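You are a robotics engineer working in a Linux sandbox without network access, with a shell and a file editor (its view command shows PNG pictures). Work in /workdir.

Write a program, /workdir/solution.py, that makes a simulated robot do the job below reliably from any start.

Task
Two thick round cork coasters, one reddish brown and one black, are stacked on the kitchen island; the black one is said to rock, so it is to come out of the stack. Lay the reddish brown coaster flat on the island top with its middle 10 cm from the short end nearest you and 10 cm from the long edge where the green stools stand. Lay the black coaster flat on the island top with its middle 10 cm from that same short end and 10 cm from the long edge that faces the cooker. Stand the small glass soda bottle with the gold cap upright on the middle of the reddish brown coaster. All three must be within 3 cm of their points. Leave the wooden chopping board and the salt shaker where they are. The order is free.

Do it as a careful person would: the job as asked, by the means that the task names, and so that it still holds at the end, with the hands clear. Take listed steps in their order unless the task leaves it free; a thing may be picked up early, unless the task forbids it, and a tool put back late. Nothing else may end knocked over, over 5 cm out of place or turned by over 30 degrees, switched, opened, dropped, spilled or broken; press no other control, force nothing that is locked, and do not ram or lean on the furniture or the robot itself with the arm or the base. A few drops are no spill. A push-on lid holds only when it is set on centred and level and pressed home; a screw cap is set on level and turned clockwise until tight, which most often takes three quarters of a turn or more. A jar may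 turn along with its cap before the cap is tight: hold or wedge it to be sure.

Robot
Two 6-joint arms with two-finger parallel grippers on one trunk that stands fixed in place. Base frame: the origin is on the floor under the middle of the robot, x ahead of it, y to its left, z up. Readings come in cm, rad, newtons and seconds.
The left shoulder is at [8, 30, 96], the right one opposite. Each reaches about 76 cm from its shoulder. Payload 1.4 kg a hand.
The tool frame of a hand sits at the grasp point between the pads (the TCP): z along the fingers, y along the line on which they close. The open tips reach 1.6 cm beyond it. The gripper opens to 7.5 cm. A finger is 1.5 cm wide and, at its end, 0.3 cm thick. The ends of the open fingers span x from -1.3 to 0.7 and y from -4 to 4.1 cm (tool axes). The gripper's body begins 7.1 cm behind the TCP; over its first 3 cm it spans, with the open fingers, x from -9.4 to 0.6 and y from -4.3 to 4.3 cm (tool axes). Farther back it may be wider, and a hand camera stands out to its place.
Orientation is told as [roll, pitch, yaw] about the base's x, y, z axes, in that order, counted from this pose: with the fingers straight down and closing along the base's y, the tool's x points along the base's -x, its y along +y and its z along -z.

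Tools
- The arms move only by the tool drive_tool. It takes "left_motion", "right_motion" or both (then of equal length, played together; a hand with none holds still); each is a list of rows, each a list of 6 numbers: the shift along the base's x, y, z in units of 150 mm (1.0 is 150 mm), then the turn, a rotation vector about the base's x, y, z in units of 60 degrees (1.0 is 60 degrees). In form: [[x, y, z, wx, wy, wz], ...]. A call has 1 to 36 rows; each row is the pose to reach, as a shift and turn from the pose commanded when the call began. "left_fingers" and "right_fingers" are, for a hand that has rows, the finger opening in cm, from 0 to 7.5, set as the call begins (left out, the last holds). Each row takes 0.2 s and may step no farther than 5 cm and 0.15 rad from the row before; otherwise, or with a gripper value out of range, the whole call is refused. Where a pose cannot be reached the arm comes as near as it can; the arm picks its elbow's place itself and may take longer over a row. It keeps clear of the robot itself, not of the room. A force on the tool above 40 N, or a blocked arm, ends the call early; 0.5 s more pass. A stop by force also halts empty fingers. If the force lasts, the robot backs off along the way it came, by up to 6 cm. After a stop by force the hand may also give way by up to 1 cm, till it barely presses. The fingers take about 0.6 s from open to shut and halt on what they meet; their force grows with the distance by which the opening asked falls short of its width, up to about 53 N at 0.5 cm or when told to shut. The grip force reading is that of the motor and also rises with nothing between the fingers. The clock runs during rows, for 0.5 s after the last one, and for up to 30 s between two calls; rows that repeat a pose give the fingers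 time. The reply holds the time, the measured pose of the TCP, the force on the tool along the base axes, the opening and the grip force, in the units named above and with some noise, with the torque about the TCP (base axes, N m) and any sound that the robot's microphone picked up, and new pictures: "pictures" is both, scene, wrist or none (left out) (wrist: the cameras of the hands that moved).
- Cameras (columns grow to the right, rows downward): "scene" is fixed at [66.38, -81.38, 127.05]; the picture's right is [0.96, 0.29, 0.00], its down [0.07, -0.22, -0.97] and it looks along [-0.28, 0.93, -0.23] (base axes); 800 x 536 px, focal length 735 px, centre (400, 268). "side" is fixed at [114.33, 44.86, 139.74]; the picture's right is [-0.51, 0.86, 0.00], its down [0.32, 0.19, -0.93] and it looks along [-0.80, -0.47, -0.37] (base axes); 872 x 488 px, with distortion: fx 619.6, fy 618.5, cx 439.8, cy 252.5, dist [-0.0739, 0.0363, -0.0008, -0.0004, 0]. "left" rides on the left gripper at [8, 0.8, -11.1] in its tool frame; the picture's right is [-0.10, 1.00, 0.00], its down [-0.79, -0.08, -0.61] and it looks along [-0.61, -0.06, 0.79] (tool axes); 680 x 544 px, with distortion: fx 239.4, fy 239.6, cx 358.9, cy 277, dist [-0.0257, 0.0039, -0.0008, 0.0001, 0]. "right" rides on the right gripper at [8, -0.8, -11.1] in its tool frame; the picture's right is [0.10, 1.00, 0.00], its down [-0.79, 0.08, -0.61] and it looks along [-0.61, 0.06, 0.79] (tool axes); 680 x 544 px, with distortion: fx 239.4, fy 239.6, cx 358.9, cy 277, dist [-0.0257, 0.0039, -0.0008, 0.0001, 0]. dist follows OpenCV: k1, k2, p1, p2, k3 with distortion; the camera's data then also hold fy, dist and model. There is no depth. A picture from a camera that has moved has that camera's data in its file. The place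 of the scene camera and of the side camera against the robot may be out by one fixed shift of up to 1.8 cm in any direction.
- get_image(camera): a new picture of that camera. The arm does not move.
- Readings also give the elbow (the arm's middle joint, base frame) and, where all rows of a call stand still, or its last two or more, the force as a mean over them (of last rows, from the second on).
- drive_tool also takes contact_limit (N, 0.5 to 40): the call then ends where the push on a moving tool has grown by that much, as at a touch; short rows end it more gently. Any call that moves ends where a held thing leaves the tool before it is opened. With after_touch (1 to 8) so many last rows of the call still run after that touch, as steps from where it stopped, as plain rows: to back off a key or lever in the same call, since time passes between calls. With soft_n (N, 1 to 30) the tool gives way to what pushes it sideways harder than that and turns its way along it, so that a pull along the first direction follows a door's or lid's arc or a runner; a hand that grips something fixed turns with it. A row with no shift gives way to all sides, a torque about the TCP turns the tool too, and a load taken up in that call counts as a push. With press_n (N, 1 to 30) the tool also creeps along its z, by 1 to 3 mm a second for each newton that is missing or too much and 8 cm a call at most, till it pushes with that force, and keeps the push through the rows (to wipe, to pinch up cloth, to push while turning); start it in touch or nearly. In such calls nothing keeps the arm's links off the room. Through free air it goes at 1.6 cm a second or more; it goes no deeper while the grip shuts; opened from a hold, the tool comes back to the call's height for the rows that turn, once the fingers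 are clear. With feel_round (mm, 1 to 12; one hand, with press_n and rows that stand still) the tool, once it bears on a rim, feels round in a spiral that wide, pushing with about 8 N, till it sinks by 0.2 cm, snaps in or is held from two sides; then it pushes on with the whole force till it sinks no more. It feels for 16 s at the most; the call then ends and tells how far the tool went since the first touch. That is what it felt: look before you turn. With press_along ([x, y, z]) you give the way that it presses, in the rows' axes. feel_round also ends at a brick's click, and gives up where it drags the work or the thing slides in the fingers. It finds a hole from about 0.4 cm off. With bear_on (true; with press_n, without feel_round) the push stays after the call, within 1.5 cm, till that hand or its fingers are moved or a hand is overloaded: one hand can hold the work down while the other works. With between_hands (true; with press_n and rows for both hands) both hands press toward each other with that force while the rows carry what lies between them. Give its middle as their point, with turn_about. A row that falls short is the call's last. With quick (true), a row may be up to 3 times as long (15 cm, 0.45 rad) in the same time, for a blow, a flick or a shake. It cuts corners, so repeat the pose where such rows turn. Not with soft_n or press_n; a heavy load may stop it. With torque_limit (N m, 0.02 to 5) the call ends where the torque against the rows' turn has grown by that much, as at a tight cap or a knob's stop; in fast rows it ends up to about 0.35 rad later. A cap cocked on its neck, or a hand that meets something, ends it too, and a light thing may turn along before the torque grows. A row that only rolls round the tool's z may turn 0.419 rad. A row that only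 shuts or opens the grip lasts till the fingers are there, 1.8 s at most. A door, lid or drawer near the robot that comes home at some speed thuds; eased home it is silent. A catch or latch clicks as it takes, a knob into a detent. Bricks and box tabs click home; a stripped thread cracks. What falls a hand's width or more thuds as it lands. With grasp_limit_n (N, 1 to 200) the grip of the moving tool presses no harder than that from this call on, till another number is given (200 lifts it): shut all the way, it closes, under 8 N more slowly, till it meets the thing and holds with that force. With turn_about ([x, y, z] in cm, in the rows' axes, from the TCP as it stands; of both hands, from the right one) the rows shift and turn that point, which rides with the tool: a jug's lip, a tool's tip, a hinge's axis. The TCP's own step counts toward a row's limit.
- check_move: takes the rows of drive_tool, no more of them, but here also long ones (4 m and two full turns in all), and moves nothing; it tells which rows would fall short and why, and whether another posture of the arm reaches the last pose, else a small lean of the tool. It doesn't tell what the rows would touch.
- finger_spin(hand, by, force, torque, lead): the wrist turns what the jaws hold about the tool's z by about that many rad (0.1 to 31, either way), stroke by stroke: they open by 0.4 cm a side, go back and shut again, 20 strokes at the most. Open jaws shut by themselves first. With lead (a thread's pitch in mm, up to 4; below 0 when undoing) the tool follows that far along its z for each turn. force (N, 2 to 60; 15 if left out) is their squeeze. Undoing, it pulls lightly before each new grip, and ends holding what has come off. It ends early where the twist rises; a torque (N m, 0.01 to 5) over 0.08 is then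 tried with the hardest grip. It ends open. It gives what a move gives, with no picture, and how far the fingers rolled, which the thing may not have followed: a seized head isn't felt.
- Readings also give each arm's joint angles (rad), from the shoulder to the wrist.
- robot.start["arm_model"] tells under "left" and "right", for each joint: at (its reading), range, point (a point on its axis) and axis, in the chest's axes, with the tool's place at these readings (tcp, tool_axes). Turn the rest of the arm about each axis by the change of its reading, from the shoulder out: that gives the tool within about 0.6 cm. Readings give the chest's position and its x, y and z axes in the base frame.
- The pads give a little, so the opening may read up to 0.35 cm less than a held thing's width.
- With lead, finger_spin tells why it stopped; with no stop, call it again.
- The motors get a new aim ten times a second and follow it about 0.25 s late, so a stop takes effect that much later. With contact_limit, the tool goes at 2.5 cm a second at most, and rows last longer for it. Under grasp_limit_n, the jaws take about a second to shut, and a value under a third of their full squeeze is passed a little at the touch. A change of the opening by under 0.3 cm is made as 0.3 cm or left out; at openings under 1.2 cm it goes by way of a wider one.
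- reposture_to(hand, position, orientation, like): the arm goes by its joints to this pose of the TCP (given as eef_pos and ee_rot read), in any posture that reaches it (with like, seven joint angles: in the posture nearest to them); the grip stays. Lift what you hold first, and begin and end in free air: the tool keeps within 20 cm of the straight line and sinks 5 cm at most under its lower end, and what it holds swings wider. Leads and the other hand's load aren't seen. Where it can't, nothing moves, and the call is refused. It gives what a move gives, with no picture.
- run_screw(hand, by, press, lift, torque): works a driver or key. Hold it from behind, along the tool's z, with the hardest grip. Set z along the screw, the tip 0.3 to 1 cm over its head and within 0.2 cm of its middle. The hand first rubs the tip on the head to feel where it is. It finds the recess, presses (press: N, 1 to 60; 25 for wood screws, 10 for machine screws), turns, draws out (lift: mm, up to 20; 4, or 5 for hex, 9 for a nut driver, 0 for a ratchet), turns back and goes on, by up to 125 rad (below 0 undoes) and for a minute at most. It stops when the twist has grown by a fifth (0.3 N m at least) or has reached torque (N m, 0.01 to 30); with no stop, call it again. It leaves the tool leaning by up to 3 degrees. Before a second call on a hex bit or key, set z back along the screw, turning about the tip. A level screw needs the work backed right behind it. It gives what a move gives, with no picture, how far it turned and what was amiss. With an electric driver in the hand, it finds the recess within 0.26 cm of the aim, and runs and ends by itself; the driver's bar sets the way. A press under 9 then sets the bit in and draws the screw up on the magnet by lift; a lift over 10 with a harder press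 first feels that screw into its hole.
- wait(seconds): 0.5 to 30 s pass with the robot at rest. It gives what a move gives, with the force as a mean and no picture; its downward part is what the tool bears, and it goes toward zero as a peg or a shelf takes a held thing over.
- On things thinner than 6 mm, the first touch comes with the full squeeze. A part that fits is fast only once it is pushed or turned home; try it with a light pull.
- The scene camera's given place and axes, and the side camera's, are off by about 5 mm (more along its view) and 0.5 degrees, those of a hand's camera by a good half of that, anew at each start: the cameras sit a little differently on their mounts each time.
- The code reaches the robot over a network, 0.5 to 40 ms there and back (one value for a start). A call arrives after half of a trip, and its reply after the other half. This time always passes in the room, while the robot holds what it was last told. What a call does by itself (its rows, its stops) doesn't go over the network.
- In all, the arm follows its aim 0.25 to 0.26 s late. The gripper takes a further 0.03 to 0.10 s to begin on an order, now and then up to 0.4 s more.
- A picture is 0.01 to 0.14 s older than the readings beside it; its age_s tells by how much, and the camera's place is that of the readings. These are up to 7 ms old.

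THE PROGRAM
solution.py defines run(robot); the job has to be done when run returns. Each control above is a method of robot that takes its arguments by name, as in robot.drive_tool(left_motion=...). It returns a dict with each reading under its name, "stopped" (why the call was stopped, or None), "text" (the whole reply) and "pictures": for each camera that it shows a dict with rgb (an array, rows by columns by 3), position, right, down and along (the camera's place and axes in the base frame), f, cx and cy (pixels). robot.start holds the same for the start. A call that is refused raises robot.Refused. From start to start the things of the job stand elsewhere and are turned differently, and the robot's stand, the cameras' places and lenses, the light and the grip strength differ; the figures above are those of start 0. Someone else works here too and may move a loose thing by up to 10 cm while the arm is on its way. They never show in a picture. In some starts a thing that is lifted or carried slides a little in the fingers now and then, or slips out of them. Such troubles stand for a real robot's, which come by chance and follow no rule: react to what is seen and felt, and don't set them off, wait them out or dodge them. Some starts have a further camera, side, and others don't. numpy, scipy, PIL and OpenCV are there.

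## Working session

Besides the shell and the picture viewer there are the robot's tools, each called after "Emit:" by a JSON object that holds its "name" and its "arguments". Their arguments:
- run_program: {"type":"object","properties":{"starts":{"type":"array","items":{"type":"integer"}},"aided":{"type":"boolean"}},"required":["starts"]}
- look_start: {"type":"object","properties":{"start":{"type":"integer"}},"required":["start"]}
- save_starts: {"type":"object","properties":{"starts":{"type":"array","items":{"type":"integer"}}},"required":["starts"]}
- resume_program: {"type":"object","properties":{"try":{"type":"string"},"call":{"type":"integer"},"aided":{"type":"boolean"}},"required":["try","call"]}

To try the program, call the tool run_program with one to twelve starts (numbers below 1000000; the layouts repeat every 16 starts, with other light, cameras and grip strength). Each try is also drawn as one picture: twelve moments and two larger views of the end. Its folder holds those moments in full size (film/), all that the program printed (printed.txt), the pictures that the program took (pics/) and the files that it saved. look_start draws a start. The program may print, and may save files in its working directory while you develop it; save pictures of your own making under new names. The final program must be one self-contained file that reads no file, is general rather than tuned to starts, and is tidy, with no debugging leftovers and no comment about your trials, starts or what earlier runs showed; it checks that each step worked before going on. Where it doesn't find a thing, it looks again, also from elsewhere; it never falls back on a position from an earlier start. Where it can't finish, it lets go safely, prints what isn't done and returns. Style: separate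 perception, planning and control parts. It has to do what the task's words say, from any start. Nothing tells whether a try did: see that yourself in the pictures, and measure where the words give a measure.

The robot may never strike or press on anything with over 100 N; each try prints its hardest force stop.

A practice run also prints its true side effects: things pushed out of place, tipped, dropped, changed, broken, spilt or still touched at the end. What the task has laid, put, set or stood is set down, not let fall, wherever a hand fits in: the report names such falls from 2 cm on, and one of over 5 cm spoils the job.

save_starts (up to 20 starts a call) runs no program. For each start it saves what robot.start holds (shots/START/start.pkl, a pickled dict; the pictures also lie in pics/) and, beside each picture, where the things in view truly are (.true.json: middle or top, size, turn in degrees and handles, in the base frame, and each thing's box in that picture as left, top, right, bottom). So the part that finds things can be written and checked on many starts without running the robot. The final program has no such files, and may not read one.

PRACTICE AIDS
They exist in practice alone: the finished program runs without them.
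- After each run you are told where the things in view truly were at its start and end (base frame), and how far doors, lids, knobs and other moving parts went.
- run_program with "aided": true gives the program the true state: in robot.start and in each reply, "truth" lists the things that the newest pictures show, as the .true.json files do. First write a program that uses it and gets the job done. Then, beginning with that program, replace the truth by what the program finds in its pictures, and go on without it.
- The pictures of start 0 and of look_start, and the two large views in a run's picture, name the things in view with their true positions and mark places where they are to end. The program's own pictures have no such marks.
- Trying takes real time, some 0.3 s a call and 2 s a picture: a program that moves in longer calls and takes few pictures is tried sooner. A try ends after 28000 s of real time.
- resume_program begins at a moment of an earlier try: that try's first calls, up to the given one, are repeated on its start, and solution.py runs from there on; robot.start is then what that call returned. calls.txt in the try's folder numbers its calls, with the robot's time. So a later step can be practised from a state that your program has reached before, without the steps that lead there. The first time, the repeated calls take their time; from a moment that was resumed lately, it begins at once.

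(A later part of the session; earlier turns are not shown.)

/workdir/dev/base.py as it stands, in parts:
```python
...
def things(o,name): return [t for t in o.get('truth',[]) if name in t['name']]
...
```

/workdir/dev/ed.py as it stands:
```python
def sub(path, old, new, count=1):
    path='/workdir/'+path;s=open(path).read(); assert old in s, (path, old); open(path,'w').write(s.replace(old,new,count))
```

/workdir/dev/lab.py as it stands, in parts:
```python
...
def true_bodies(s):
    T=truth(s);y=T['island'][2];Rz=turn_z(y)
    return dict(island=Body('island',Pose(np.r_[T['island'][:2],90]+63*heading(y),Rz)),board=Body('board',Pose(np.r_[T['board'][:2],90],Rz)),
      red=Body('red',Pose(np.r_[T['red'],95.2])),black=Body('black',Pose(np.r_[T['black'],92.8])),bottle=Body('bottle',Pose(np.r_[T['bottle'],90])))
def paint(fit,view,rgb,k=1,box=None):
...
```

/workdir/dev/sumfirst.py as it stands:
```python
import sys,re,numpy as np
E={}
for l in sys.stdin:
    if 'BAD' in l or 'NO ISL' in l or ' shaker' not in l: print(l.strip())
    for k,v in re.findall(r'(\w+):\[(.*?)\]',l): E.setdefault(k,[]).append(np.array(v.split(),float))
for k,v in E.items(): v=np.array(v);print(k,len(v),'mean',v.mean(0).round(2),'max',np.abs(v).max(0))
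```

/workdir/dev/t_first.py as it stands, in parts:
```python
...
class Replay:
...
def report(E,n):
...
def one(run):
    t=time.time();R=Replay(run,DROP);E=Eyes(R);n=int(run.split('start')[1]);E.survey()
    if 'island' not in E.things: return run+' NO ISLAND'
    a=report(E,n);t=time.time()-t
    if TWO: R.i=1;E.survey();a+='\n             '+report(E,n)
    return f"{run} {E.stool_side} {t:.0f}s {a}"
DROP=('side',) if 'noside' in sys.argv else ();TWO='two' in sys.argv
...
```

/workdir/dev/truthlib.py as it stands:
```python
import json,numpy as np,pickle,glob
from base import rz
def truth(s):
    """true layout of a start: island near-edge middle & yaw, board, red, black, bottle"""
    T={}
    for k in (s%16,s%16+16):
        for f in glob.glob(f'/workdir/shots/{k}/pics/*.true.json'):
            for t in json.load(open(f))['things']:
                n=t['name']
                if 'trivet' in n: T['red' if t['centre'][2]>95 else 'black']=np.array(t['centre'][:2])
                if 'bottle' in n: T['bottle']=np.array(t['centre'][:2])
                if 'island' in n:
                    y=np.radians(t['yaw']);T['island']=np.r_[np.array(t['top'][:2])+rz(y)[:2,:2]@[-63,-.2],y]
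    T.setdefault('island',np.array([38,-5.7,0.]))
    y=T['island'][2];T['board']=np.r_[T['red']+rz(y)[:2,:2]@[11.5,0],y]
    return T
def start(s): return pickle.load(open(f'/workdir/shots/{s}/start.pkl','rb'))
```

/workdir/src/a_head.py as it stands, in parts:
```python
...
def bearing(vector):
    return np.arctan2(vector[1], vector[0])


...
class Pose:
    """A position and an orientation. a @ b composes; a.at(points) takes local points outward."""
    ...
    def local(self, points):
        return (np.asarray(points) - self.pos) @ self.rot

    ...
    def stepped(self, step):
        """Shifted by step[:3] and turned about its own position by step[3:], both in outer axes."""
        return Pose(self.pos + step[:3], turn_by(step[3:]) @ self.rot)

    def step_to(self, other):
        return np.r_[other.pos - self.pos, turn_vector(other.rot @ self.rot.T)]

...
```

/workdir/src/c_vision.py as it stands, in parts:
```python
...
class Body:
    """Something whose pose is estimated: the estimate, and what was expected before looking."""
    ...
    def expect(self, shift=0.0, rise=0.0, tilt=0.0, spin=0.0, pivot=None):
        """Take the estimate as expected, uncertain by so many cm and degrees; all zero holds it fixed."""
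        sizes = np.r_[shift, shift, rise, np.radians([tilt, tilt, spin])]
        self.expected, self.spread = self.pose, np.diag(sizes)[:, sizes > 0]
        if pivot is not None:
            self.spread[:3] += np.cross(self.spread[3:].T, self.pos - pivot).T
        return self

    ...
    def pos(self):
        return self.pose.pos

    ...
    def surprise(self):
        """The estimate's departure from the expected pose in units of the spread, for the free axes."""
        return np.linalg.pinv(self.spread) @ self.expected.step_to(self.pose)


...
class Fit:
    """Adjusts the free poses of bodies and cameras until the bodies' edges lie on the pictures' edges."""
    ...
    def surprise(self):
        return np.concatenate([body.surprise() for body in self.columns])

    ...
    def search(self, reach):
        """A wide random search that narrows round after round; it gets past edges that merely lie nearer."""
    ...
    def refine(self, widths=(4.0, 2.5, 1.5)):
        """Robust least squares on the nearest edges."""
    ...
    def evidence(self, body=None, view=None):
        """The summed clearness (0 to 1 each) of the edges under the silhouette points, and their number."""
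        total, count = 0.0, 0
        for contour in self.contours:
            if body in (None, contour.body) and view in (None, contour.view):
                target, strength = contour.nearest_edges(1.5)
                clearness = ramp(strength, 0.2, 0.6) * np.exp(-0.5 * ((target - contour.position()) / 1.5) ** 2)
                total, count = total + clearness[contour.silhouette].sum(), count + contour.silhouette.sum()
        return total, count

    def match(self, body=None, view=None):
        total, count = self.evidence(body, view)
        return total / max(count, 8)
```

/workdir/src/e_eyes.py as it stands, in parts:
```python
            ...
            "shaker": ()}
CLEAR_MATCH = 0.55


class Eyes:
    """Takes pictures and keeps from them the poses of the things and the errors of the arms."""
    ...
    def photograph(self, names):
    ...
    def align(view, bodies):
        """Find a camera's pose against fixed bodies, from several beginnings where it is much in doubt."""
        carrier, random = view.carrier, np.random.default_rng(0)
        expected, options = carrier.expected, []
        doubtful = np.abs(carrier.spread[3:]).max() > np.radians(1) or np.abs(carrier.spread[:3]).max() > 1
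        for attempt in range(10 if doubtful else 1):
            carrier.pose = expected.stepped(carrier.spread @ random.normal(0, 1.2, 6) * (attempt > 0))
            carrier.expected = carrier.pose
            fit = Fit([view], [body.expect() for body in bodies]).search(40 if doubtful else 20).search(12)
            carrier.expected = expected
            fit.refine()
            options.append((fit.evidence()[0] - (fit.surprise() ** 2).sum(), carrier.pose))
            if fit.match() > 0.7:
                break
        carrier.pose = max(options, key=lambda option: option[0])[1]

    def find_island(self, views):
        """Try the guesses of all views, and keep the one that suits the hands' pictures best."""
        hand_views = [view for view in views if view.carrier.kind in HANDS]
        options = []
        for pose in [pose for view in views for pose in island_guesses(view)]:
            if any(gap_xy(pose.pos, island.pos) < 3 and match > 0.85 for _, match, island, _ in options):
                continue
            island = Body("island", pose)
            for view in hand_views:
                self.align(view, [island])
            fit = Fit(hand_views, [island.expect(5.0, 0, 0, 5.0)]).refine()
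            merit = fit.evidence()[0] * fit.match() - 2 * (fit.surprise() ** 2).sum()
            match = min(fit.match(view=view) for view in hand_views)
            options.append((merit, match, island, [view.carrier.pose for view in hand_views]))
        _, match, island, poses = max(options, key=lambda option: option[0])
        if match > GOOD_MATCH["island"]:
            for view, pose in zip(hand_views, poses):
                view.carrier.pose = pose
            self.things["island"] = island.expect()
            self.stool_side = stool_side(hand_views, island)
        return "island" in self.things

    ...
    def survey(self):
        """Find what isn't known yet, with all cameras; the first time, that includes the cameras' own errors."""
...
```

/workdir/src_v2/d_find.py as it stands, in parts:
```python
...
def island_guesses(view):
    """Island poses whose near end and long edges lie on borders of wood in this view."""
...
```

```bash
cd /workdir/dev && export OMP_NUM_THREADS=1 OPENBLAS_NUM_THREADS=1 && cat > /tmp/d2.py <<'E'
import sys; sys.path.insert(0,'/workdir/dev')
from t_first import *
run=sys.argv[1]
R=Replay(run);E=Eyes(R);self=E;views=E.photograph(E.cameras);hand_views=views[:2]
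T=true_bodies(int(run.split('start')[1])%16)['island'];print('true',(T.pose@Pose([-63,0,0])).pos)
for v in views:
  for pose in island_guesses(v):
    island=Body('island',pose);s=f"{v.carrier.kind} {(pose@Pose([-63,0,0])).pos.round(1)} {np.degrees(bearing(pose.rot[:,0])):.1f}"
    for view in hand_views:
        self.align(view,[island]);s+=' m%.2f'%Fit([view],[island.expect()]).refine().match()
    fit = Fit(hand_views, [island.expect(5.0, 0, 0, 5.0)]).refine()
    print(s,'->',(island.pose@Pose([-63,0,0])).pos.round(1),[round(fit.match(view=x),2) for x in hand_views],'merit %.0f'%(fit.evidence()[0] * fit.match() - 2 * (fit.surprise() ** 2).sum()),[x.carrier.surprise().round(1) for x in hand_views])
print('truth island:')
for view in hand_views:
    self.align(view,[T]);print(Fit([view],[T.expect()]).refine().match(),view.carrier.surprise().round(1),view.carrier.expected.step_to(view.carrier.pose)*[1,1,1,57,57,57])
E
python3 /tmp/d2.py 016_start90; python3 /tmp/d2.py 016_start91
```

```text
true [33.  -0.7 90. ]
left [ 33.5 -10.5  90. ] 2.5 m0.69 m0.71 -> [ 34.3 -10.8  90. ] [np.float64(0.69), np.float64(0.72)] merit 128 [array([-0.3, -1. , -0.3,  0.2,  0.1,  0.5]), array([ 1.3,  0.5, -1.8, -0.4, -1.9, -1.1])]
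left [ 50.8 -16.5  90. ] -5.0 m0.45 m0.36 -> [ 52.8 -15.8  90. ] [np.float64(0.53), np.float64(0.35)] merit 39 [array([-0.7, -0.3,  0.4,  0.8, -0.7, -0.1]), array([ 1.6, -0.1, -0.3, -0.4, -0.3, -1. ])]
right [35.2 -3.5 90. ] 2.5 m0.92 m0.84 -> [33.8 -0.4 90. ] [np.float64(0.91), np.float64(0.88)] merit 231 [array([-0.1,  0.9, -0.5,  0.4, -0.7, -0.1]), array([ 0.6,  0.1,  0.5,  1.5,  0.1, -0.4])]
right [39.  28.2 90. ] -12.5 m0.26 m0.34 -> [38.7 27.4 90. ] [np.float64(0.25), np.float64(0.33)] merit 12 [array([ 0.3,  1.4, -0.4,  0.3,  0.2,  1.5]), array([ 0.4, -0.6,  1. , -0.1, -0.5, -0.9])]
scene [29.  0. 90.] 0.0 m0.72 m0.78 -> [30.9 -0.  90. ] [np.float64(0.72), np.float64(0.75)] merit 149 [array([-0.7,  0.7, -1.1,  1.4, -0.2,  0.4]), array([-0.1,  0.6, -0.1,  1. ,  0.5, -1. ])]
scene [34.1 -7.4 90. ] 15.0 m0.46 m0.41 -> [34.  -6.9 90. ] [np.float64(0.45), np.float64(0.43)] merit 51 [array([-0.2,  0.1, -1.2, -0.7,  0.6,  0.5]), array([ 0.1,  0. ,  0.5, -0.3, -0.9,  0.5])]
side [64.3 -5.2 90. ] 2.5 m0.53 m0.44 -> [61.9 -5.8 90. ] [np.float64(0.54), np.float64(0.43)] merit 17 [array([ 0.9,  1.1, -0.2, -0.3, -0.3,  1.9]), array([ 1.9, -1.5,  1.6, -1.8, -1.9, -0.8])]
side [19.  2. 90.] 0.0 m0.77 m0.77 -> [21.8 -0.6 90. ] [np.float64(0.78), np.float64(0.8)] merit 131 [array([ 0.1,  1.2, -0.2,  0.5,  0.1,  0.2]), array([-0.3,  0.4,  0.9,  1.5,  0.1,  0. ])]
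truth island:
0.906722454679991 [-0.1  0.6 -0.6  0.6 -0.7 -0.9] [-0.22  0.57 -0.63  1.9   0.44 -1.95]
0.8759309701592313 [-0.2 -0.1  0.9  1.6 -0.6 -1.2] [-0.39 -0.08  0.75  2.7  -2.04 -3.53]
true [38.  -0.7 90. ]
left [37.  1. 90.] 0.0 m0.97 m0.90 -> [38.5 -1.  90. ] [np.float64(0.97), np.float64(0.89)] merit 265 [array([-0.1, -0.2,  0.1, -1.3,  0.3,  0.2]), array([ 0.2, -0.9, -1.2, -0.7, -1.2,  0.3])]
left [40.3  6.4 90. ] -12.5 m0.50 m0.36 -> [40.9  6.9 90. ] [np.float64(0.5), np.float64(0.4)] merit 55 [array([ 0.8, -0.3, -0.9,  0.7, -0.7,  0.1]), array([-0.4,  0.1, -0.1, -0.3, -0.2, -0.6])]
right [37.1  1.4 90. ] -2.5 m0.96 m0.91 -> [38.5 -1.1 90. ] [np.float64(0.97), np.float64(0.89)] merit 264 [array([ 0. , -0.2,  0.1, -1.2,  0.4,  0.1]), array([ 0.1, -0.9, -1.2, -0.6, -1.3,  0.2])]
right [36.5 18.3 90. ] 5.0 m0.67 m0.57 -> [38.6 16.2 90. ] [np.float64(0.67), np.float64(0.57)] merit 99 [array([-0.1, -0.2, -0.2, -0.8, -0.3,  1.1]), array([ 0.3, -1. , -0.9, -1.9, -0.6, -0.3])]
scene [35.  0. 90.] 0.0 m0.97 m0.90 -> [38.4 -1.1 90. ] [np.float64(0.97), np.float64(0.89)] merit 265 [array([-0.1, -0.2,  0.1, -1.3,  0.3,  0.2]), array([ 0.1, -0.9, -1.2, -0.7, -1.3,  0.2])]
scene [20.6 11.1 90. ] -15.0 m0.40 m0.48 -> [20.2  9.8 90. ] [np.float64(0.41), np.float64(0.48)] merit 34 [array([ 0.6,  0.2,  0.2, -0.1, -0.7,  1. ]), array([-0.3, -0.5, -0.6,  0.5,  0.5, -1.5])]
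side [28.2  3.8 90. ] -2.5 m0.49 m0.70 -> [27.5  0.7 90. ] [np.float64(0.49), np.float64(0.75)] merit 98 [array([-0.4, -0.3, -0.5,  0.9, -0.6,  0.3]), array([ 0.3,  0.1, -1.2, -0.6,  0.1, -0.8])]
side [27.  47.2 90. ] 2.5 m0.46 m0.44 -> [25.8 47.5 90. ] [np.float64(0.49), np.float64(0.44)] merit 41 [array([ 0.2, -0.1, -0.4, -0.5,  0.3,  0.8]), array([-0.6, -0.1,  0. , -0.3,  0.2, -0.2])]
truth island:
0.969998847775692 [-0.4  0.1  0.4 -1.5  0.   0.3] [-0.8   0.14  0.15 -2.19  0.75  1.74]
0.8937939364886723 [-0.  -0.5 -1.2 -0.9 -1.4  0.3] [-0.05 -0.46 -1.15 -2.23  0.41  1.21]
```

```bash
cd /workdir/dev && export OMP_NUM_THREADS=1 OPENBLAS_NUM_THREADS=1 && ls ../runs/*/log.pkl | sed 's/_start.*//' | uniq -c; cat lab.py; grep -n 'imencode' wrap.py; cat > t_island.py <<'E'
"""stress test of find_island: logged first looks with extra joint offsets"""
from t_first import *
def one(a):
    run,seed=a;t=time.time();R=Replay(run,DROP);rg=np.random.default_rng(seed+int(run.split('start')[1])*100)
    E=Eyes(R);views=E.photograph(E.cameras)
    if seed:
        for v in views[:2]:
            v.carrier.pose=v.carrier.expected=v.carrier.expected.stepped(v.carrier.spread@rg.normal(0,.6,6))
    T=true_bodies(int(run.split('start')[1])%16)['island'].pose@Pose([-63,0,0])
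    ok=E.find_island(views)
    if not ok: return f'{run} {seed} NONE'
    I=E.things['island'];d=T.local((I.pose@Pose([-63,0,0])).pos);f=Fit(views[:2],[I]).refine();m=[round(float(f.match(view=v)),2) for v in views[:2]]
    return f'{run} {seed} {time.time()-t:.0f}s d{d[:2].round(1)} m {m[0]} {m[1]}'
if __name__=='__main__':
    from multiprocessing import Pool
    runs=[os.path.basename(d) for p in sys.argv[2:] if p not in('noside','two') for d in sorted(glob.glob('/workdir/runs/'+p)) if os.path.exists(d+'/log.pkl')]
    with Pool(2) as p:
        for r in p.imap(one,[(r,int(s)) for r in runs for s in sys.argv[1].split(',')]): print(r,flush=True)
E
time python3 t_island.py 0,1 '01[456]_*' > /tmp/isl0.txt; awk '{print ($(NF)<$(NF-1)?$(NF):$(NF-1)), $0}' /tmp/isl0.txt | sort -n | head -14
```

```text
      1 ../runs/002
      1 ../runs/003
      1 ../runs/004
     10 ../runs/006
      2 ../runs/007
      1 ../runs/008
      6 ../runs/009
     12 ../runs/010
     12 ../runs/011
      1 ../runs/012
      1 ../runs/013
     12 ../runs/014
     12 ../runs/015
     12 ../runs/016
import sys,glob,pickle,time,json,os
exec(''.join(open(f).read() for f in sorted(glob.glob('/workdir/src/[a-y]_*.py'))))
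np.set_printoptions(precision=2,suppress=True,linewidth=170)
from truthlib import truth,start
from viz import sheet
def true_bodies(s):
    T=truth(s);y=T['island'][2];Rz=turn_z(y)
    return dict(island=Body('island',Pose(np.r_[T['island'][:2],90]+63*heading(y),Rz)),board=Body('board',Pose(np.r_[T['board'][:2],90],Rz)),
      red=Body('red',Pose(np.r_[T['red'],95.2])),black=Body('black',Pose(np.r_[T['black'],92.8])),bottle=Body('bottle',Pose(np.r_[T['bottle'],90])))
def paint(fit,view,rgb,k=1,box=None):
    im=cv2.resize((255*(rgb[...,::-1]/255.)**.75).astype(np.uint8),None,fx=k,fy=k,interpolation=cv2.INTER_CUBIC)
    for c in fit.contours:
        if c.view is not view: continue
        t,s=c.nearest_edges(2.);p=c.position()
        for u,n,a,b,w in zip(c.pixels,c.normals,p,t,s):
            ok=abs(a-b)<2 and w>.15
            cv2.circle(im,tuple((((u+n*a+.5)*k-.5)*16).astype(int)),16,(0,255,0) if ok else (255,0,255),-1,cv2.LINE_AA,4)
    if box: im=im[box[1]*k:box[3]*k,box[0]*k:box[2]*k]
    return im
def cal_mount(o,h):
    c=o['pictures'][h];m=read_pose(o,h).inverse()@picture_pose(c)
    cam=Body('camera',m).expect(.3,.3,.3,.3);F=Body('fingers',Pose())
    f=Fit([View(c,cam,Pose())],[F]).search(24).refine();return cam.pose
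def mask_robot(v,o,true=None):
    for h in HANDS:
        tool=(true or {}).get(h) or read_pose(o,h)
        for part in gripper_parts(o[h+'_width']): v.mask(tool.at(part))
        if v.carrier.kind!=h:
            for a,b,r in arm_rods(tool,forward(h,read_joints(o,h))[1]): v.mask(np.array([a,b]),r+1)
        else: v.mask(tool.at(np.array([[-4.4,0,-10],[-4.4,0,-14]])),3.2)
def hview(o,h,mount,sp=(.8,.8,2.5,2.)):
    v=View(o['pictures'][h],Body(h,read_pose(o,h)).expect(*sp),mount);mask_robot(v,o);return v
42:    _LOG.append(dict(reading={k:v for k,v in s.reading.items() if k!='pictures'},pics={n:{**c,'rgb':cv2.imencode('.png',c['rgb'])[1]} for n,c in pics.items()},dots={k:np.vstack(v) for k,v in dots.items()},things={k:(b.pos,b.pose.rot) for k,b in s.things.items()},cams={v.carrier.kind:(v.carrier.pose.pos,v.carrier.pose.rot,v.mount.pos,v.mount.rot) for v in views},where=_where(),call=_ST['robot'].n))
0.72 016_start90 0 8s d[-2.1  0.7] m 0.72 0.76
0.73 016_start90 1 8s d[-2.1  0.1] m 0.73 0.77
0.74 016_start93 0 6s d[-0.4 -0.1] m 0.74 0.93
0.74 016_start93 1 5s d[-0.8 -0.4] m 0.74 0.94
0.78 014_start61 0 7s d[-0.4 -0.1] m 0.78 0.94
0.78 014_start61 1 7s d[ 0.  -0.9] m 0.78 0.94
0.78 015_start77 0 7s d[-0.5  0.1] m 0.78 0.93
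0.78 015_start77 1 6s d[-0.7  0.4] m 0.78 0.93
0.8 016_start89 1 6s d[0.9 0.3] m 0.95 0.8
0.88 014_start68 0 8s d[1.5 0.1] m 0.88 0.91
0.88 015_start74 0 8s d[0.9 0.3] m 0.88 0.9
0.88 015_start74 1 7s d[0.4 0.7] m 0.88 0.91
0.89 016_start91 0 6s d[ 0.5 -0.3] m 0.97 0.89
0.9 014_start65 0 7s d[-1.2  0. ] m 0.93 0.9
real	4m8.269s
user	7m51.531s
sys	0m2.309s
```

```bash
cd /workdir/dev && export OMP_NUM_THREADS=1 OPENBLAS_NUM_THREADS=1 && cp -r ../src ../src_v3 && python3 - <<'E'
from ed import sub
sub('src/e_eyes.py','''            for view in hand_views:
                self.align(view, [island])
            fit = Fit(hand_views, [island.expect(5.0, 0, 0, 5.0)]).refine()
''','''            for least_match in (0.5, 0.65, 1.0):
                for view in hand_views:
                    self.align(view, [island])
                fit = Fit(hand_views, [island.expect(5.0, 0, 0, 5.0)]).search(24).search(12).refine()
                if not least_match < fit.match() < 0.85:
                    break
''')
E
time python3 t_island.py 0,1,2,3,4,5 016_start90 016_start93 016_start89 014_start68
```

```text
016_start90 0 10s d[0.8 0.3] m 0.91 0.88
016_start90 1 10s d[ 1.8 -0.6] m 0.9 0.72
016_start90 2 8s d[0.9 0.6] m 0.9 0.88
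016_start90 3 10s d[0.7 0.4] m 0.9 0.89
016_start90 4 8s d[ 0.9 -0. ] m 0.91 0.89
016_start90 5 12s d[1.4 0.4] m 0.9 0.89
016_start93 0 9s d[-0.4 -0.2] m 0.74 0.93
016_start93 1 10s d[-0.8 -0.5] m 0.74 0.94
016_start93 2 11s d[-0.4 -0.6] m 0.74 0.93
016_start93 3 11s d[0.6 0.1] m 0.7 0.93
016_start93 4 11s d[-0.4  0.3] m 0.73 0.93
016_start93 5 12s d[-0.  -0.6] m 0.74 0.93
016_start89 0 8s d[ 1.3 -0.1] m 0.94 0.91
016_start89 1 9s d[2.9 0.3] m 0.97 0.91
016_start89 2 8s d[1.5 0.2] m 0.94 0.89
016_start89 3 8s d[ 2.1 -0. ] m 0.97 0.8
016_start89 4 10s d[0.3 0.1] m 0.94 0.82
016_start89 5 9s d[ 2.1 -0.3] m 0.94 0.92
014_start68 0 8s d[1.3 0.1] m 0.93 0.91
014_start68 1 9s d[1.5 0.7] m 0.95 0.91
014_start68 2 9s d[ 1.3 -0. ] m 0.92 0.91
014_start68 3 10s d[1.3 0.4] m 0.93 0.92
014_start68 4 8s d[1.6 0.7] m 0.93 0.91
014_start68 5 7s d[1.8 0.2] m 0.93 0.91
real	1m57.011s
user	3m35.933s
sys	0m0.895s
```

```bash
cd /workdir/dev && export OMP_NUM_THREADS=1 OPENBLAS_NUM_THREADS=1 && python3 - <<'E'
from ed import sub
sub('src/e_eyes.py','''            if fit.match() > 0.7:
                break
        carrier.pose''','''            if fit.match() > 0.85:
                break
        carrier.pose''')
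sub('dev/t_first.py','''t=time.time();R=Replay(run,DROP);E=Eyes(R);n=int(run.split('start')[1]);E.survey()''','''t=time.time();R=Replay(run,DROP);E=Eyes(R);n=int(run.split('start')[1]);fits=[];old=E.settle;E.settle=lambda v:(fits.append(old(v)),fits[-1])[1];E.survey()''')
sub('dev/t_first.py','''    a=report(E,n);t=''','''    f=fits[-1];a=report(E,n)+' M all %.2f '%f.match()+' '.join('%s %.2f'%(k,f.match(E.things[k]) if k in E.things else 0) for k in('board','red','black','bottle'))+' '+' '.join('%s %.2f'%(v.carrier.kind,f.match(view=v)) for v in f.views);t=''')
E
timeout 570 python3 t_first.py '01[456]_*' > /tmp/first.txt; python3 sumfirst.py < /tmp/first.txt; sed 's/ [-]*1 .* M / /' /tmp/first.txt | sort -k3 -n | head -12; wc -l /tmp/first.txt
```

```text
015_start80 NO ISLAND
015_start83 1 18s board:[-0.5 0.1 0. ]y-1 red:[-2.  0.3 -0. ] black:[-2.1 0.2 -0. ] bottle:[-1.6 0.6 0. ] shaker BAD M all 0.72 board 0.63 red 0.75 black 0.65 bottle 0.74 left 0.73 right 0.87 scene 0.67 side 0.62
board 35 mean [-0.1  -0.03  0.  ] max [0.7 0.4 0. ]
red 35 mean [-0.21 -0.01  0.  ] max [2.  0.6 0. ]
black 35 mean [-0.2  0.   0. ] max [2.1 0.5 0. ]
bottle 35 mean [-0.19  0.16  0.  ] max [1.6 1.1 0. ]
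015_start80 NO ISLAND
014_start62 all 0.72 board 0.72 red 0.78 black 0.60 bottle 0.54 left 0.86 right 0.92 scene 0.58 side 0.63
015_start83 all 0.72 board 0.63 red 0.75 black 0.65 bottle 0.74 left 0.73 right 0.87 scene 0.67 side 0.62
016_start92 all 0.74 board 0.65 red 0.82 black 0.67 bottle 0.66 left 0.87 right 0.87 scene 0.87 side 0.41
014_start67 all 0.75 board 0.71 red 0.78 black 0.69 bottle 0.66 left 0.59 right 0.92 scene 0.79 side 0.70
015_start75 all 0.75 board 0.65 red 0.70 black 0.63 bottle 0.70 left 0.68 right 0.87 scene 0.84 side 0.61
016_start91 all 0.75 board 0.66 red 0.70 black 0.62 bottle 0.69 left 0.67 right 0.87 scene 0.86 side 0.55
016_start90 all 0.76 board 0.77 red 0.72 black 0.69 bottle 0.71 left 0.74 right 0.82 scene 0.79 side 0.71
014_start64 all 0.77 board 0.73 red 0.79 black 0.69 bottle 0.66 left 0.64 right 0.89 scene 0.87 side 0.65
016_start59 all 0.77 board 0.68 red 0.71 black 0.62 bottle 0.77 left 0.66 right 0.89 scene 0.86 side 0.66
014_start66 all 0.78 board 0.74 red 0.79 black 0.70 bottle 0.68 left 0.71 right 0.90 scene 0.82 side 0.66
014_start71 all 0.78 board 0.76 red 0.80 black 0.67 bottle 0.71 left 0.79 right 0.90 scene 0.87 side 0.59
36 /tmp/first.txt
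```

```bash
cd /workdir/dev && export OMP_NUM_THREADS=1 OPENBLAS_NUM_THREADS=1 && cat > /tmp/d3.py <<'E'
import sys; sys.path.insert(0,'/workdir/dev')
from t_first import *
ims=[]
for run in sys.argv[1:]:
    R=Replay(run);E=Eyes(R);fits=[];old=E.settle
    def st(v):
        f=old(v);fits.append(f);print(run,(E.things['island'].pose@Pose([-63,0,0])).pos,[(x.carrier.kind,round(float(f.match(view=x)),2),round(float(f.match(E.things['island'],x)),2),int(f.evidence(E.things['island'],x)[1])) for x in v]);return f
    E.settle=st;E.survey()
    if fits:
        f=fits[-1];ims+=[cv2.resize(paint(f,v,R.start['pictures'][v.carrier.kind]['rgb']),(680,544))[:340] for v in f.views[:2]]
cv2.imwrite('/tmp/lk.png',np.vstack([np.hstack(ims[i:i+2]) for i in range(0,len(ims),2)]))
E
python3 /tmp/d3.py 014_start67 015_start83; python3 /tmp/d2.py 015_start80 | cut -c1-130
```

```text
014_start67 [44.56 -5.87 90.  ] [('left', 0.65, 0.94, 142), ('right', 0.91, 0.95, 158)]
014_start67 [44.44 -5.72 90.  ] [('left', 0.65, 0.94, 142), ('right', 0.92, 0.94, 156), ('scene', 0.85, 0.77, 119), ('side', 0.67, 0.64, 124)]
014_start67 [44.5  -5.67 90.  ] [('left', 0.59, 0.92, 144), ('right', 0.92, 0.97, 151), ('scene', 0.79, 0.79, 112), ('side', 0.7, 0.63, 121)]
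015_start83 [44.72 -5.79 90.  ] [('left', 0.72, 0.93, 146), ('right', 0.88, 0.94, 158)]
015_start83 [44.41 -5.69 90.  ] [('left', 0.73, 0.92, 146), ('right', 0.88, 0.94, 161), ('scene', 0.64, 0.48, 96), ('side', 0.59, 0.45, 95)]
015_start83 [44.28 -5.71 90.  ] [('left', 0.73, 0.92, 147), ('right', 0.87, 0.96, 157), ('scene', 0.67, 0.46, 87), ('side', 0.62, 0.48, 89)]
true [38.  -5.7 90. ]
left [35. -5. 90.] 0.0 m0.95 m0.97 -> [38.4 -6.1 90. ] [np.float64(0.95), np.float64(0.97)] merit 289 [array([ 0. , -0.2,  0.1, -0
left [ 42.  -13.6  90. ] 15.0 m0.34 m0.34 -> [ 42.3 -14.5  90. ] [np.float64(0.34), np.float64(0.34)] merit 26 [array([ 0.7, -0.5,
right [32.5 18.9 90. ] 5.0 m0.58 m0.69 -> [37.1 17.  90. ] [np.float64(0.56), np.float64(0.68)] merit 100 [array([ 0.1,  1.2, -0.9
right [33.3 51.6 90. ] -2.5 m0.51 m0.47 -> [35.2 51.6 90. ] [np.float64(0.52), np.float64(0.47)] merit 37 [array([-0.5,  2.4, -0.8
scene [37. -2. 90.] 0.0 m0.93 m0.93 -> [38.5 -6.1 90. ] [np.float64(0.95), np.float64(0.97)] merit 289 [array([ 0. , -0.1,  0.1, -
scene [15.  58.3 90. ] 40.0 m0.26 m0.45 -> [15.2 57.7 90. ] [np.float64(0.27), np.float64(0.42)] merit 12 [array([ 0.4, -0.2,  0.1
side [37. -4. 90.] 0.0 m0.94 m0.96 -> [38.4 -6.1 90. ] [np.float64(0.95), np.float64(0.97)] merit 290 [array([ 0.1, -0.2,  0.1, -0
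side [28.4 -3.2 90. ] -60.0 m0.23 m0.27 -> [28.5 -3.8 90. ] [np.float64(0.23), np.float64(0.27)] merit 8 [array([ 0.6, -0. ,  0.7,
truth island:
0.9478297931170211 [-0.3  0.2  0.4 -1.  -0.8 -0.1] [-0.48  0.18  0.22 -1.35 -1.18  0.47]
0.9649057227777699 [-0.1 -0.5 -0.5 -0.9 -0.2 -0.2] [-0.14 -0.46 -0.53 -2.07  0.81 -0.03]
```

View /tmp/lk.png

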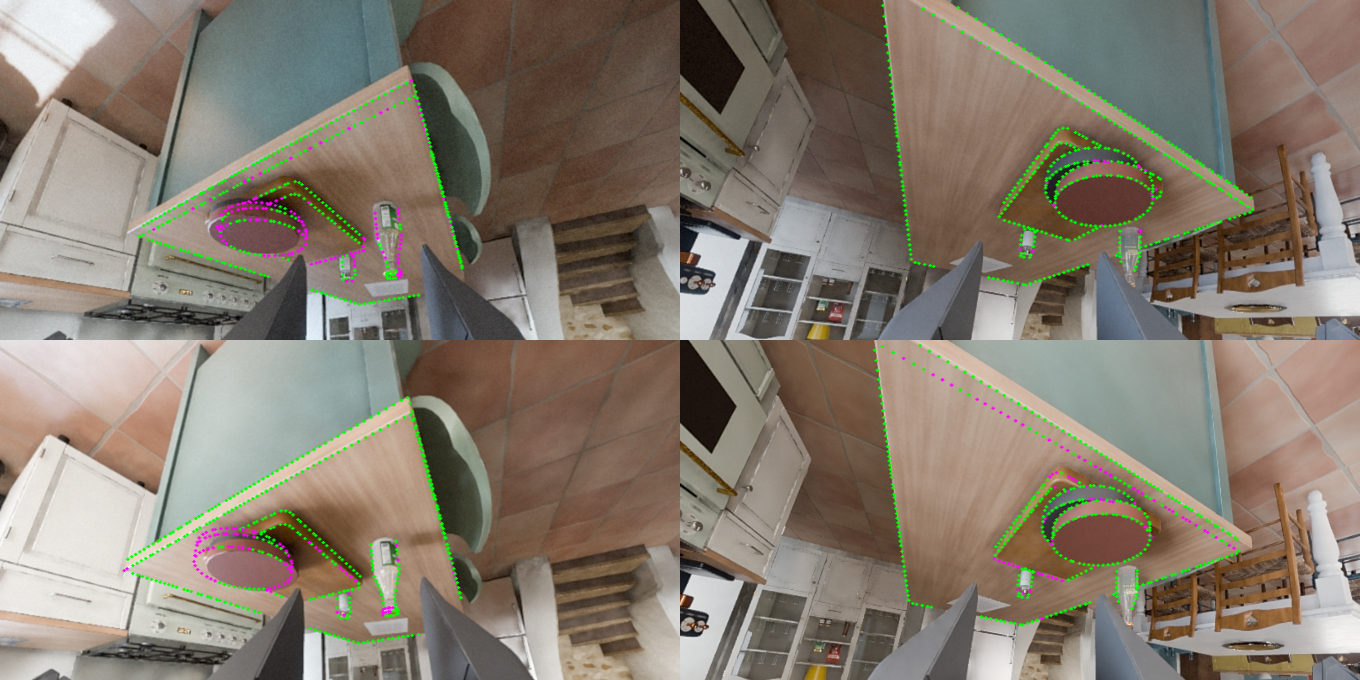

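```bash
cd /workdir/dev && export OMP_NUM_THREADS=1 OPENBLAS_NUM_THREADS=1 && python3 - <<'E'
from ed import sub
sub('src/c_vision.py','''        """The summed clearness (0 to 1 each) of the edges under the silhouette points, and their number."""''','''        """The summed clearness (0 to 1 each) of the edges under the points that always show, and their number."""''')
sub('src/c_vision.py','''                total, count = total + clearness[contour.silhouette].sum(), count + contour.silhouette.sum()
''','''                telling = contour.silhouette | (contour.body.kind == "island")
                total, count = total + clearness[telling].sum(), count + telling.sum()
''')
E
cat > /tmp/d4.py <<'E'
import sys; sys.path.insert(0,'/workdir/dev')
from t_first import *
run=sys.argv[1]
R=Replay(run);E=Eyes(R);self=E;views=E.photograph(E.cameras);hand_views=views[:2]
T=true_bodies(int(run.split('start')[1])%16)['island'];print('true',(T.pose@Pose([-63,0,0])).pos)
for pose in [pose for view in views for pose in island_guesses(view)]:
    island=Body('island',pose);s=f"{(pose@Pose([-63,0,0])).pos[:2].round(1)} {np.degrees(bearing(pose.rot[:,0])):.1f}"
    for least_match in (0.5, 0.65, 1.0):
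        for view in hand_views: self.align(view, [island])
        fit = Fit(hand_views, [island.expect(5.0, 0, 0, 5.0)]).search(24).search(12).refine()
        s+=f" -> {(island.pose@Pose([-63,0,0])).pos[:2].round(1)} "+' '.join('%.2f'%fit.match(view=x) for x in hand_views)+' M%.0f'%(fit.evidence()[0] * fit.match() - 2 * (fit.surprise() ** 2).sum())
        if not least_match < fit.match() < 0.85: break
    print(s)
E
python3 /tmp/d4.py 015_start80 & python3 /tmp/d4.py 016_start90 > /tmp/o; wait; cat /tmp/o; python3 /tmp/d4.py 015_start83 & python3 /tmp/d4.py 014_start67 > /tmp/o; wait; cat /tmp/o
```

```text
true [38.  -5.7 90. ]
[35. -5.] 0.0 -> [38.  -5.9] 0.35 0.95 M175 -> [37.8 -5.7] 0.39 0.95 M195 -> [37.9 -5.8] 0.37 0.95 M187
[ 42.  -13.6] 15.0 -> [37.9 -4.8] 0.48 0.96 M207 -> [38.3 -5.6] 0.40 0.96 M198 -> [38.  -5.8] 0.39 0.95 M191
[37.  3.] 0.0 -> [37.5 -5.8] 0.29 0.95 M159 -> [37.8 -5.8] 0.36 0.96 M185
[38.1 22.8] -5.0 -> [39.1 18.7] 0.66 0.61 M174 -> [39.1 18.9] 0.44 0.57 M109
[37. -2.] 0.0 -> [38.  -5.7] 0.39 0.95 M190 -> [37.8 -5.7] 0.39 0.96 M196 -> [38.1 -5.9] 0.39 0.95 M193
[15.  58.3] 40.0 -> [17.6 56.5] 0.22 0.41 M11
[37. -4.] 0.0 -> [37.3 -5.8] 0.39 0.95 M192 -> [38.  -5.8] 0.39 0.95 M193 -> [37.3 -5.8] 0.40 0.95 M195
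[28.4 -3.2] -60.0 -> [24.1 -2.6] 0.20 0.30 M10
true [33.  -0.7 90. ]
[ 33.5 -10.5] 2.5 -> [ 34.4 -11.6] 0.63 0.34 M111
[ 50.8 -16.5] -5.0 -> [ 53.2 -16. ] 0.38 0.30 M38
[29.4 -3.4] 5.0 -> [33.6 -0.4] 0.87 0.87 M288
[62.9 21.9] -35.0 -> [63. 21.] 0.25 0.22 M21
[29.  0.] 0.0 -> [34.1 -0.5] 0.87 0.69 M236 -> [33.8 -0.3] 0.87 0.87 M293
[34.1 -7.4] 15.0 -> [33.7 -0.2] 0.87 0.87 M276
[64.3 -5.2] 2.5 -> [66.7 -1.1] 0.33 0.30 M22
[19.  2.] 0.0 -> [21.9 -1. ] 0.63 0.79 M119 -> [24.8 -0.8] 0.64 0.82 M137 -> [33.5 -0.3] 0.86 0.87 M285
true [43.  -5.7 90. ]
[43.3 -5.1] 2.5 -> [43.4 -5.2] 0.88 0.36 M172 -> [43.3 -5.3] 0.88 0.40 M184
[ 44.6 -21. ] -7.5 -> [ 51.9 -15.7] 0.34 0.28 M30
[40.8 -3.6] -5.0 -> [45.5 -6. ] 0.70 0.71 M208 -> [46.1 -6. ] 0.60 0.72 M179 -> [45.8 -6. ] 0.63 0.72 M194
[38.1 31. ] -17.5 -> [40.4 26.3] 0.21 0.35 M28
[40. -5.] 0.0 -> [43.4 -5.6] 0.88 0.35 M172 -> [43.4 -5.4] 0.88 0.39 M183
[31.3 -6.6] 2.5 -> [43.2 -5.8] 0.89 0.95 M357
[34.  20.7] -7.5 -> [36.3 24.1] 0.26 0.33 M35
[33.1 23.6] -2.5 -> [44.8 26.4] 0.58 0.55 M108 -> [45.7 24.9] 0.57 0.38 M87
true [43.  -5.7 90. ]
[43.3 -5.1] 2.5 -> [44.6 -5.7] 0.67 0.93 M271 -> [45.4 -5.9] 0.68 0.60 M174
[ 49.6 -18.4] -5.0 -> [ 50.7 -24.8] 0.36 0.18 M17
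[40.8 -3.6] -5.0 -> [44.4 -6.1] 0.67 0.93 M270 -> [44.6 -5.9] 0.67 0.93 M273 -> [44.4 -5.8] 0.63 0.93 M258
[42.5 45.3] -10.0 -> [46.2 59.2] 0.32 0.46 M41
[43. -4.] 0.0 -> [44.5 -5.8] 0.67 0.93 M273 -> [44.3 -5.7] 0.63 0.93 M255 -> [44.7 -6. ] 0.67 0.93 M271
[14.4 71.6] 42.5 -> [15.6 67.1] 0.32 0.40 M14
[36.6  3.1] -17.5 -> [39.7 -5. ] 0.24 0.52 M16
[35.  -1.5] -2.5 -> [44.3 -5.9] 0.67 0.93 M264 -> [44.6 -5.9] 0.67 0.93 M273 -> [44.6 -5.9] 0.67 0.93 M273
```

```bash
cd /workdir/dev && export OMP_NUM_THREADS=1 OPENBLAS_NUM_THREADS=1 && sed -i 's/\.search(24)\.search(12)\.refine()/.refine((8,4,2.5,1.5))/' /tmp/d4.py; python3 /tmp/d4.py 015_start80 & python3 /tmp/d4.py 016_start90 > /tmp/o; wait; cat /tmp/o; python3 /tmp/d4.py 015_start83 & python3 /tmp/d4.py 014_start67 > /tmp/o; wait; cat /tmp/o
```

```text
true [38.  -5.7 90. ]
[35. -5.] 0.0 -> [38.4 -6.1] 0.85 0.95 M381
[ 42.  -13.6] 15.0 -> [ 42.2 -13.9] 0.30 0.29 M32
[37.  3.] 0.0 -> [38.6  2.2] 0.78 0.75 M251 -> [38.6  2.2] 0.78 0.75 M252 -> [38.6  2.1] 0.78 0.75 M253
[38.1 22.8] -5.0 -> [40.  24.3] 0.64 0.63 M134 -> [40.  24.4] 0.62 0.63 M131
[37. -2.] 0.0 -> [39.  -4.9] 0.68 0.95 M281 -> [38.5 -6.2] 0.85 0.95 M382
[15.  58.3] 40.0 -> [16.3 58.9] 0.27 0.39 M19
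[37. -4.] 0.0 -> [38.4 -6.1] 0.85 0.95 M381
[28.4 -3.2] -60.0 -> [28.7 -3.8] 0.23 0.27 M9
true [33.  -0.7 90. ]
[ 33.5 -10.5] 2.5 -> [ 34.4 -10.9] 0.64 0.78 M187 -> [ 34.4 -11.4] 0.63 0.77 M192 -> [ 34.4 -11.4] 0.64 0.77 M192
[ 50.8 -16.5] -5.0 -> [ 50.8 -14. ] 0.40 0.29 M36
[29.4 -3.4] 5.0 -> [33.6 -0.4] 0.87 0.87 M290
[62.9 21.9] -35.0 -> [64.9 23.9] 0.26 0.29 M23
[29.  0.] 0.0 -> [33.6 -0.4] 0.86 0.87 M286
[34.1 -7.4] 15.0 -> [31.6 -6.7] 0.34 0.71 M90 -> [31.6 -6.7] 0.49 0.72 M122
[64.3 -5.2] 2.5 -> [62.8 -4.9] 0.36 0.35 M7
[19.  2.] 0.0 -> [21.6 -0.7] 0.78 0.80 M131 -> [28.1 -1.9] 0.64 0.75 M151 -> [33.6 -0.3] 0.87 0.87 M288
true [43.  -5.7 90. ]
[43.3 -5.1] 2.5 -> [43.6 -5.7] 0.89 0.95 M368
[ 44.6 -21. ] -7.5 -> [ 46.3 -20.1] 0.33 0.68 M88
[40.8 -3.6] -5.0 -> [43.4 -6.1] 0.89 0.95 M365
[38.1 31. ] -17.5 -> [40.1 29.7] 0.20 0.35 M30
[40. -5.] 0.0 -> [43.5 -5.9] 0.89 0.95 M368
[31.3 -6.6] 2.5 -> [36.8 -7.4] 0.65 0.74 M140 -> [41.3 -6.8] 0.89 0.78 M283 -> [43.5 -5.9] 0.89 0.95 M368
[34.  20.7] -7.5 -> [35.  22.2] 0.28 0.32 M33
[33.1 23.6] -2.5 -> [35.4 24.2] 0.46 0.41 M30
true [43.  -5.7 90. ]
[43.3 -5.1] 2.5 -> [43.6 -5.7] 0.84 0.93 M343
[ 49.6 -18.4] -5.0 -> [ 48.4 -18.6] 0.35 0.64 M93
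[40.8 -3.6] -5.0 -> [43.4 -6. ] 0.84 0.93 M339
[42.5 45.3] -10.0 -> [44.4 48.5] 0.58 0.42 M42
[43. -4.] 0.0 -> [43.5 -5.8] 0.84 0.93 M343
[14.4 71.6] 42.5 -> [14.9 72.5] 0.29 0.41 M2
[36.6  3.1] -17.5 -> [35.4  3.6] 0.20 0.36 M18
[35.  -1.5] -2.5 -> [40.5 -4.5] 0.65 0.63 M141 -> [43.4 -5.9] 0.84 0.93 M341
```

```bash
cd /workdir/dev && export OMP_NUM_THREADS=1 OPENBLAS_NUM_THREADS=1 && python3 - <<'E'
from ed import sub
sub('src/e_eyes.py','''            for least_match in (0.5, 0.65, 1.0):
                for view in hand_views:
                    self.align(view, [island])
                fit = Fit(hand_views, [island.expect(5.0, 0, 0, 5.0)]).search(24).search(12).refine()
                if not least_match < fit.match() < 0.85:
                    break
''','''            for promising in (0.5, 0.65, 1.0):
                for view in hand_views:
                    self.align(view, [island])
                fit = Fit(hand_views, [island.expect(5.0, 0, 0, 5.0)]).refine((8.0, 4.0, 2.5, 1.5))
                if not promising < fit.match() < FINE_MATCH:
                    break
''')
sub('src/e_eyes.py','''            if fit.match() > 0.85:
                break
        carrier.pose''','''            if fit.match() > FINE_MATCH:
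                break
        carrier.pose''')
sub('src/e_eyes.py','''< 3 and match > 0.85 for''','''< 3 and match > FINE_MATCH for''')
sub('src/e_eyes.py','''CLEAR_MATCH = 0.55
''','''CLEAR_MATCH, FINE_MATCH = 0.55, 0.85
''')
E
(timeout 1700 python3 t_first.py '01[01456]_*' > /tmp/first.txt; python3 sumfirst.py < /tmp/first.txt; sed 's/ [-]*1 .* M / /' /tmp/first.txt | sort -k3 -n | head -8; wc -l /tmp/first.txt) > /tmp/res.txt 2>&1; cat /tmp/res.txt
```

```text
board 60 mean [ 0.02 -0.03  0.  ] max [0.3 0.2 0. ]
red 60 mean [-0.07  0.01  0.  ] max [0.2 0.2 0. ]
black 60 mean [-0.06  0.01  0.  ] max [0.2 0.2 0. ]
bottle 60 mean [-0.03  0.17  0.  ] max [0.3 1.2 0. ]
010_start34 all 0.73 board 0.65 red 0.82 black 0.58 bottle 0.68 left 0.79 right 0.87 scene 0.76 side 0.49
010_start43 all 0.74 board 0.71 red 0.80 black 0.58 bottle 0.71 left 0.73 right 0.90 scene 0.83 side 0.47
011_start55 all 0.74 board 0.67 red 0.74 black 0.56 bottle 0.67 left 0.80 right 0.89 scene 0.54 side 0.72
014_start62 all 0.74 board 0.72 red 0.79 black 0.61 bottle 0.55 left 0.88 right 0.92 scene 0.58 side 0.63
010_start48 all 0.76 board 0.76 red 0.86 black 0.68 bottle 0.63 left 0.82 right 0.90 scene 0.78 side 0.52
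016_start92 all 0.76 board 0.65 red 0.83 black 0.66 bottle 0.66 left 0.88 right 0.87 scene 0.87 side 0.45
014_start71 all 0.78 board 0.77 red 0.80 black 0.66 bottle 0.71 left 0.78 right 0.88 scene 0.85 side 0.59
015_start80 all 0.78 board 0.66 red 0.89 black 0.65 bottle 0.66 left 0.79 right 0.93 scene 0.73 side 0.65
60 /tmp/first.txt
```

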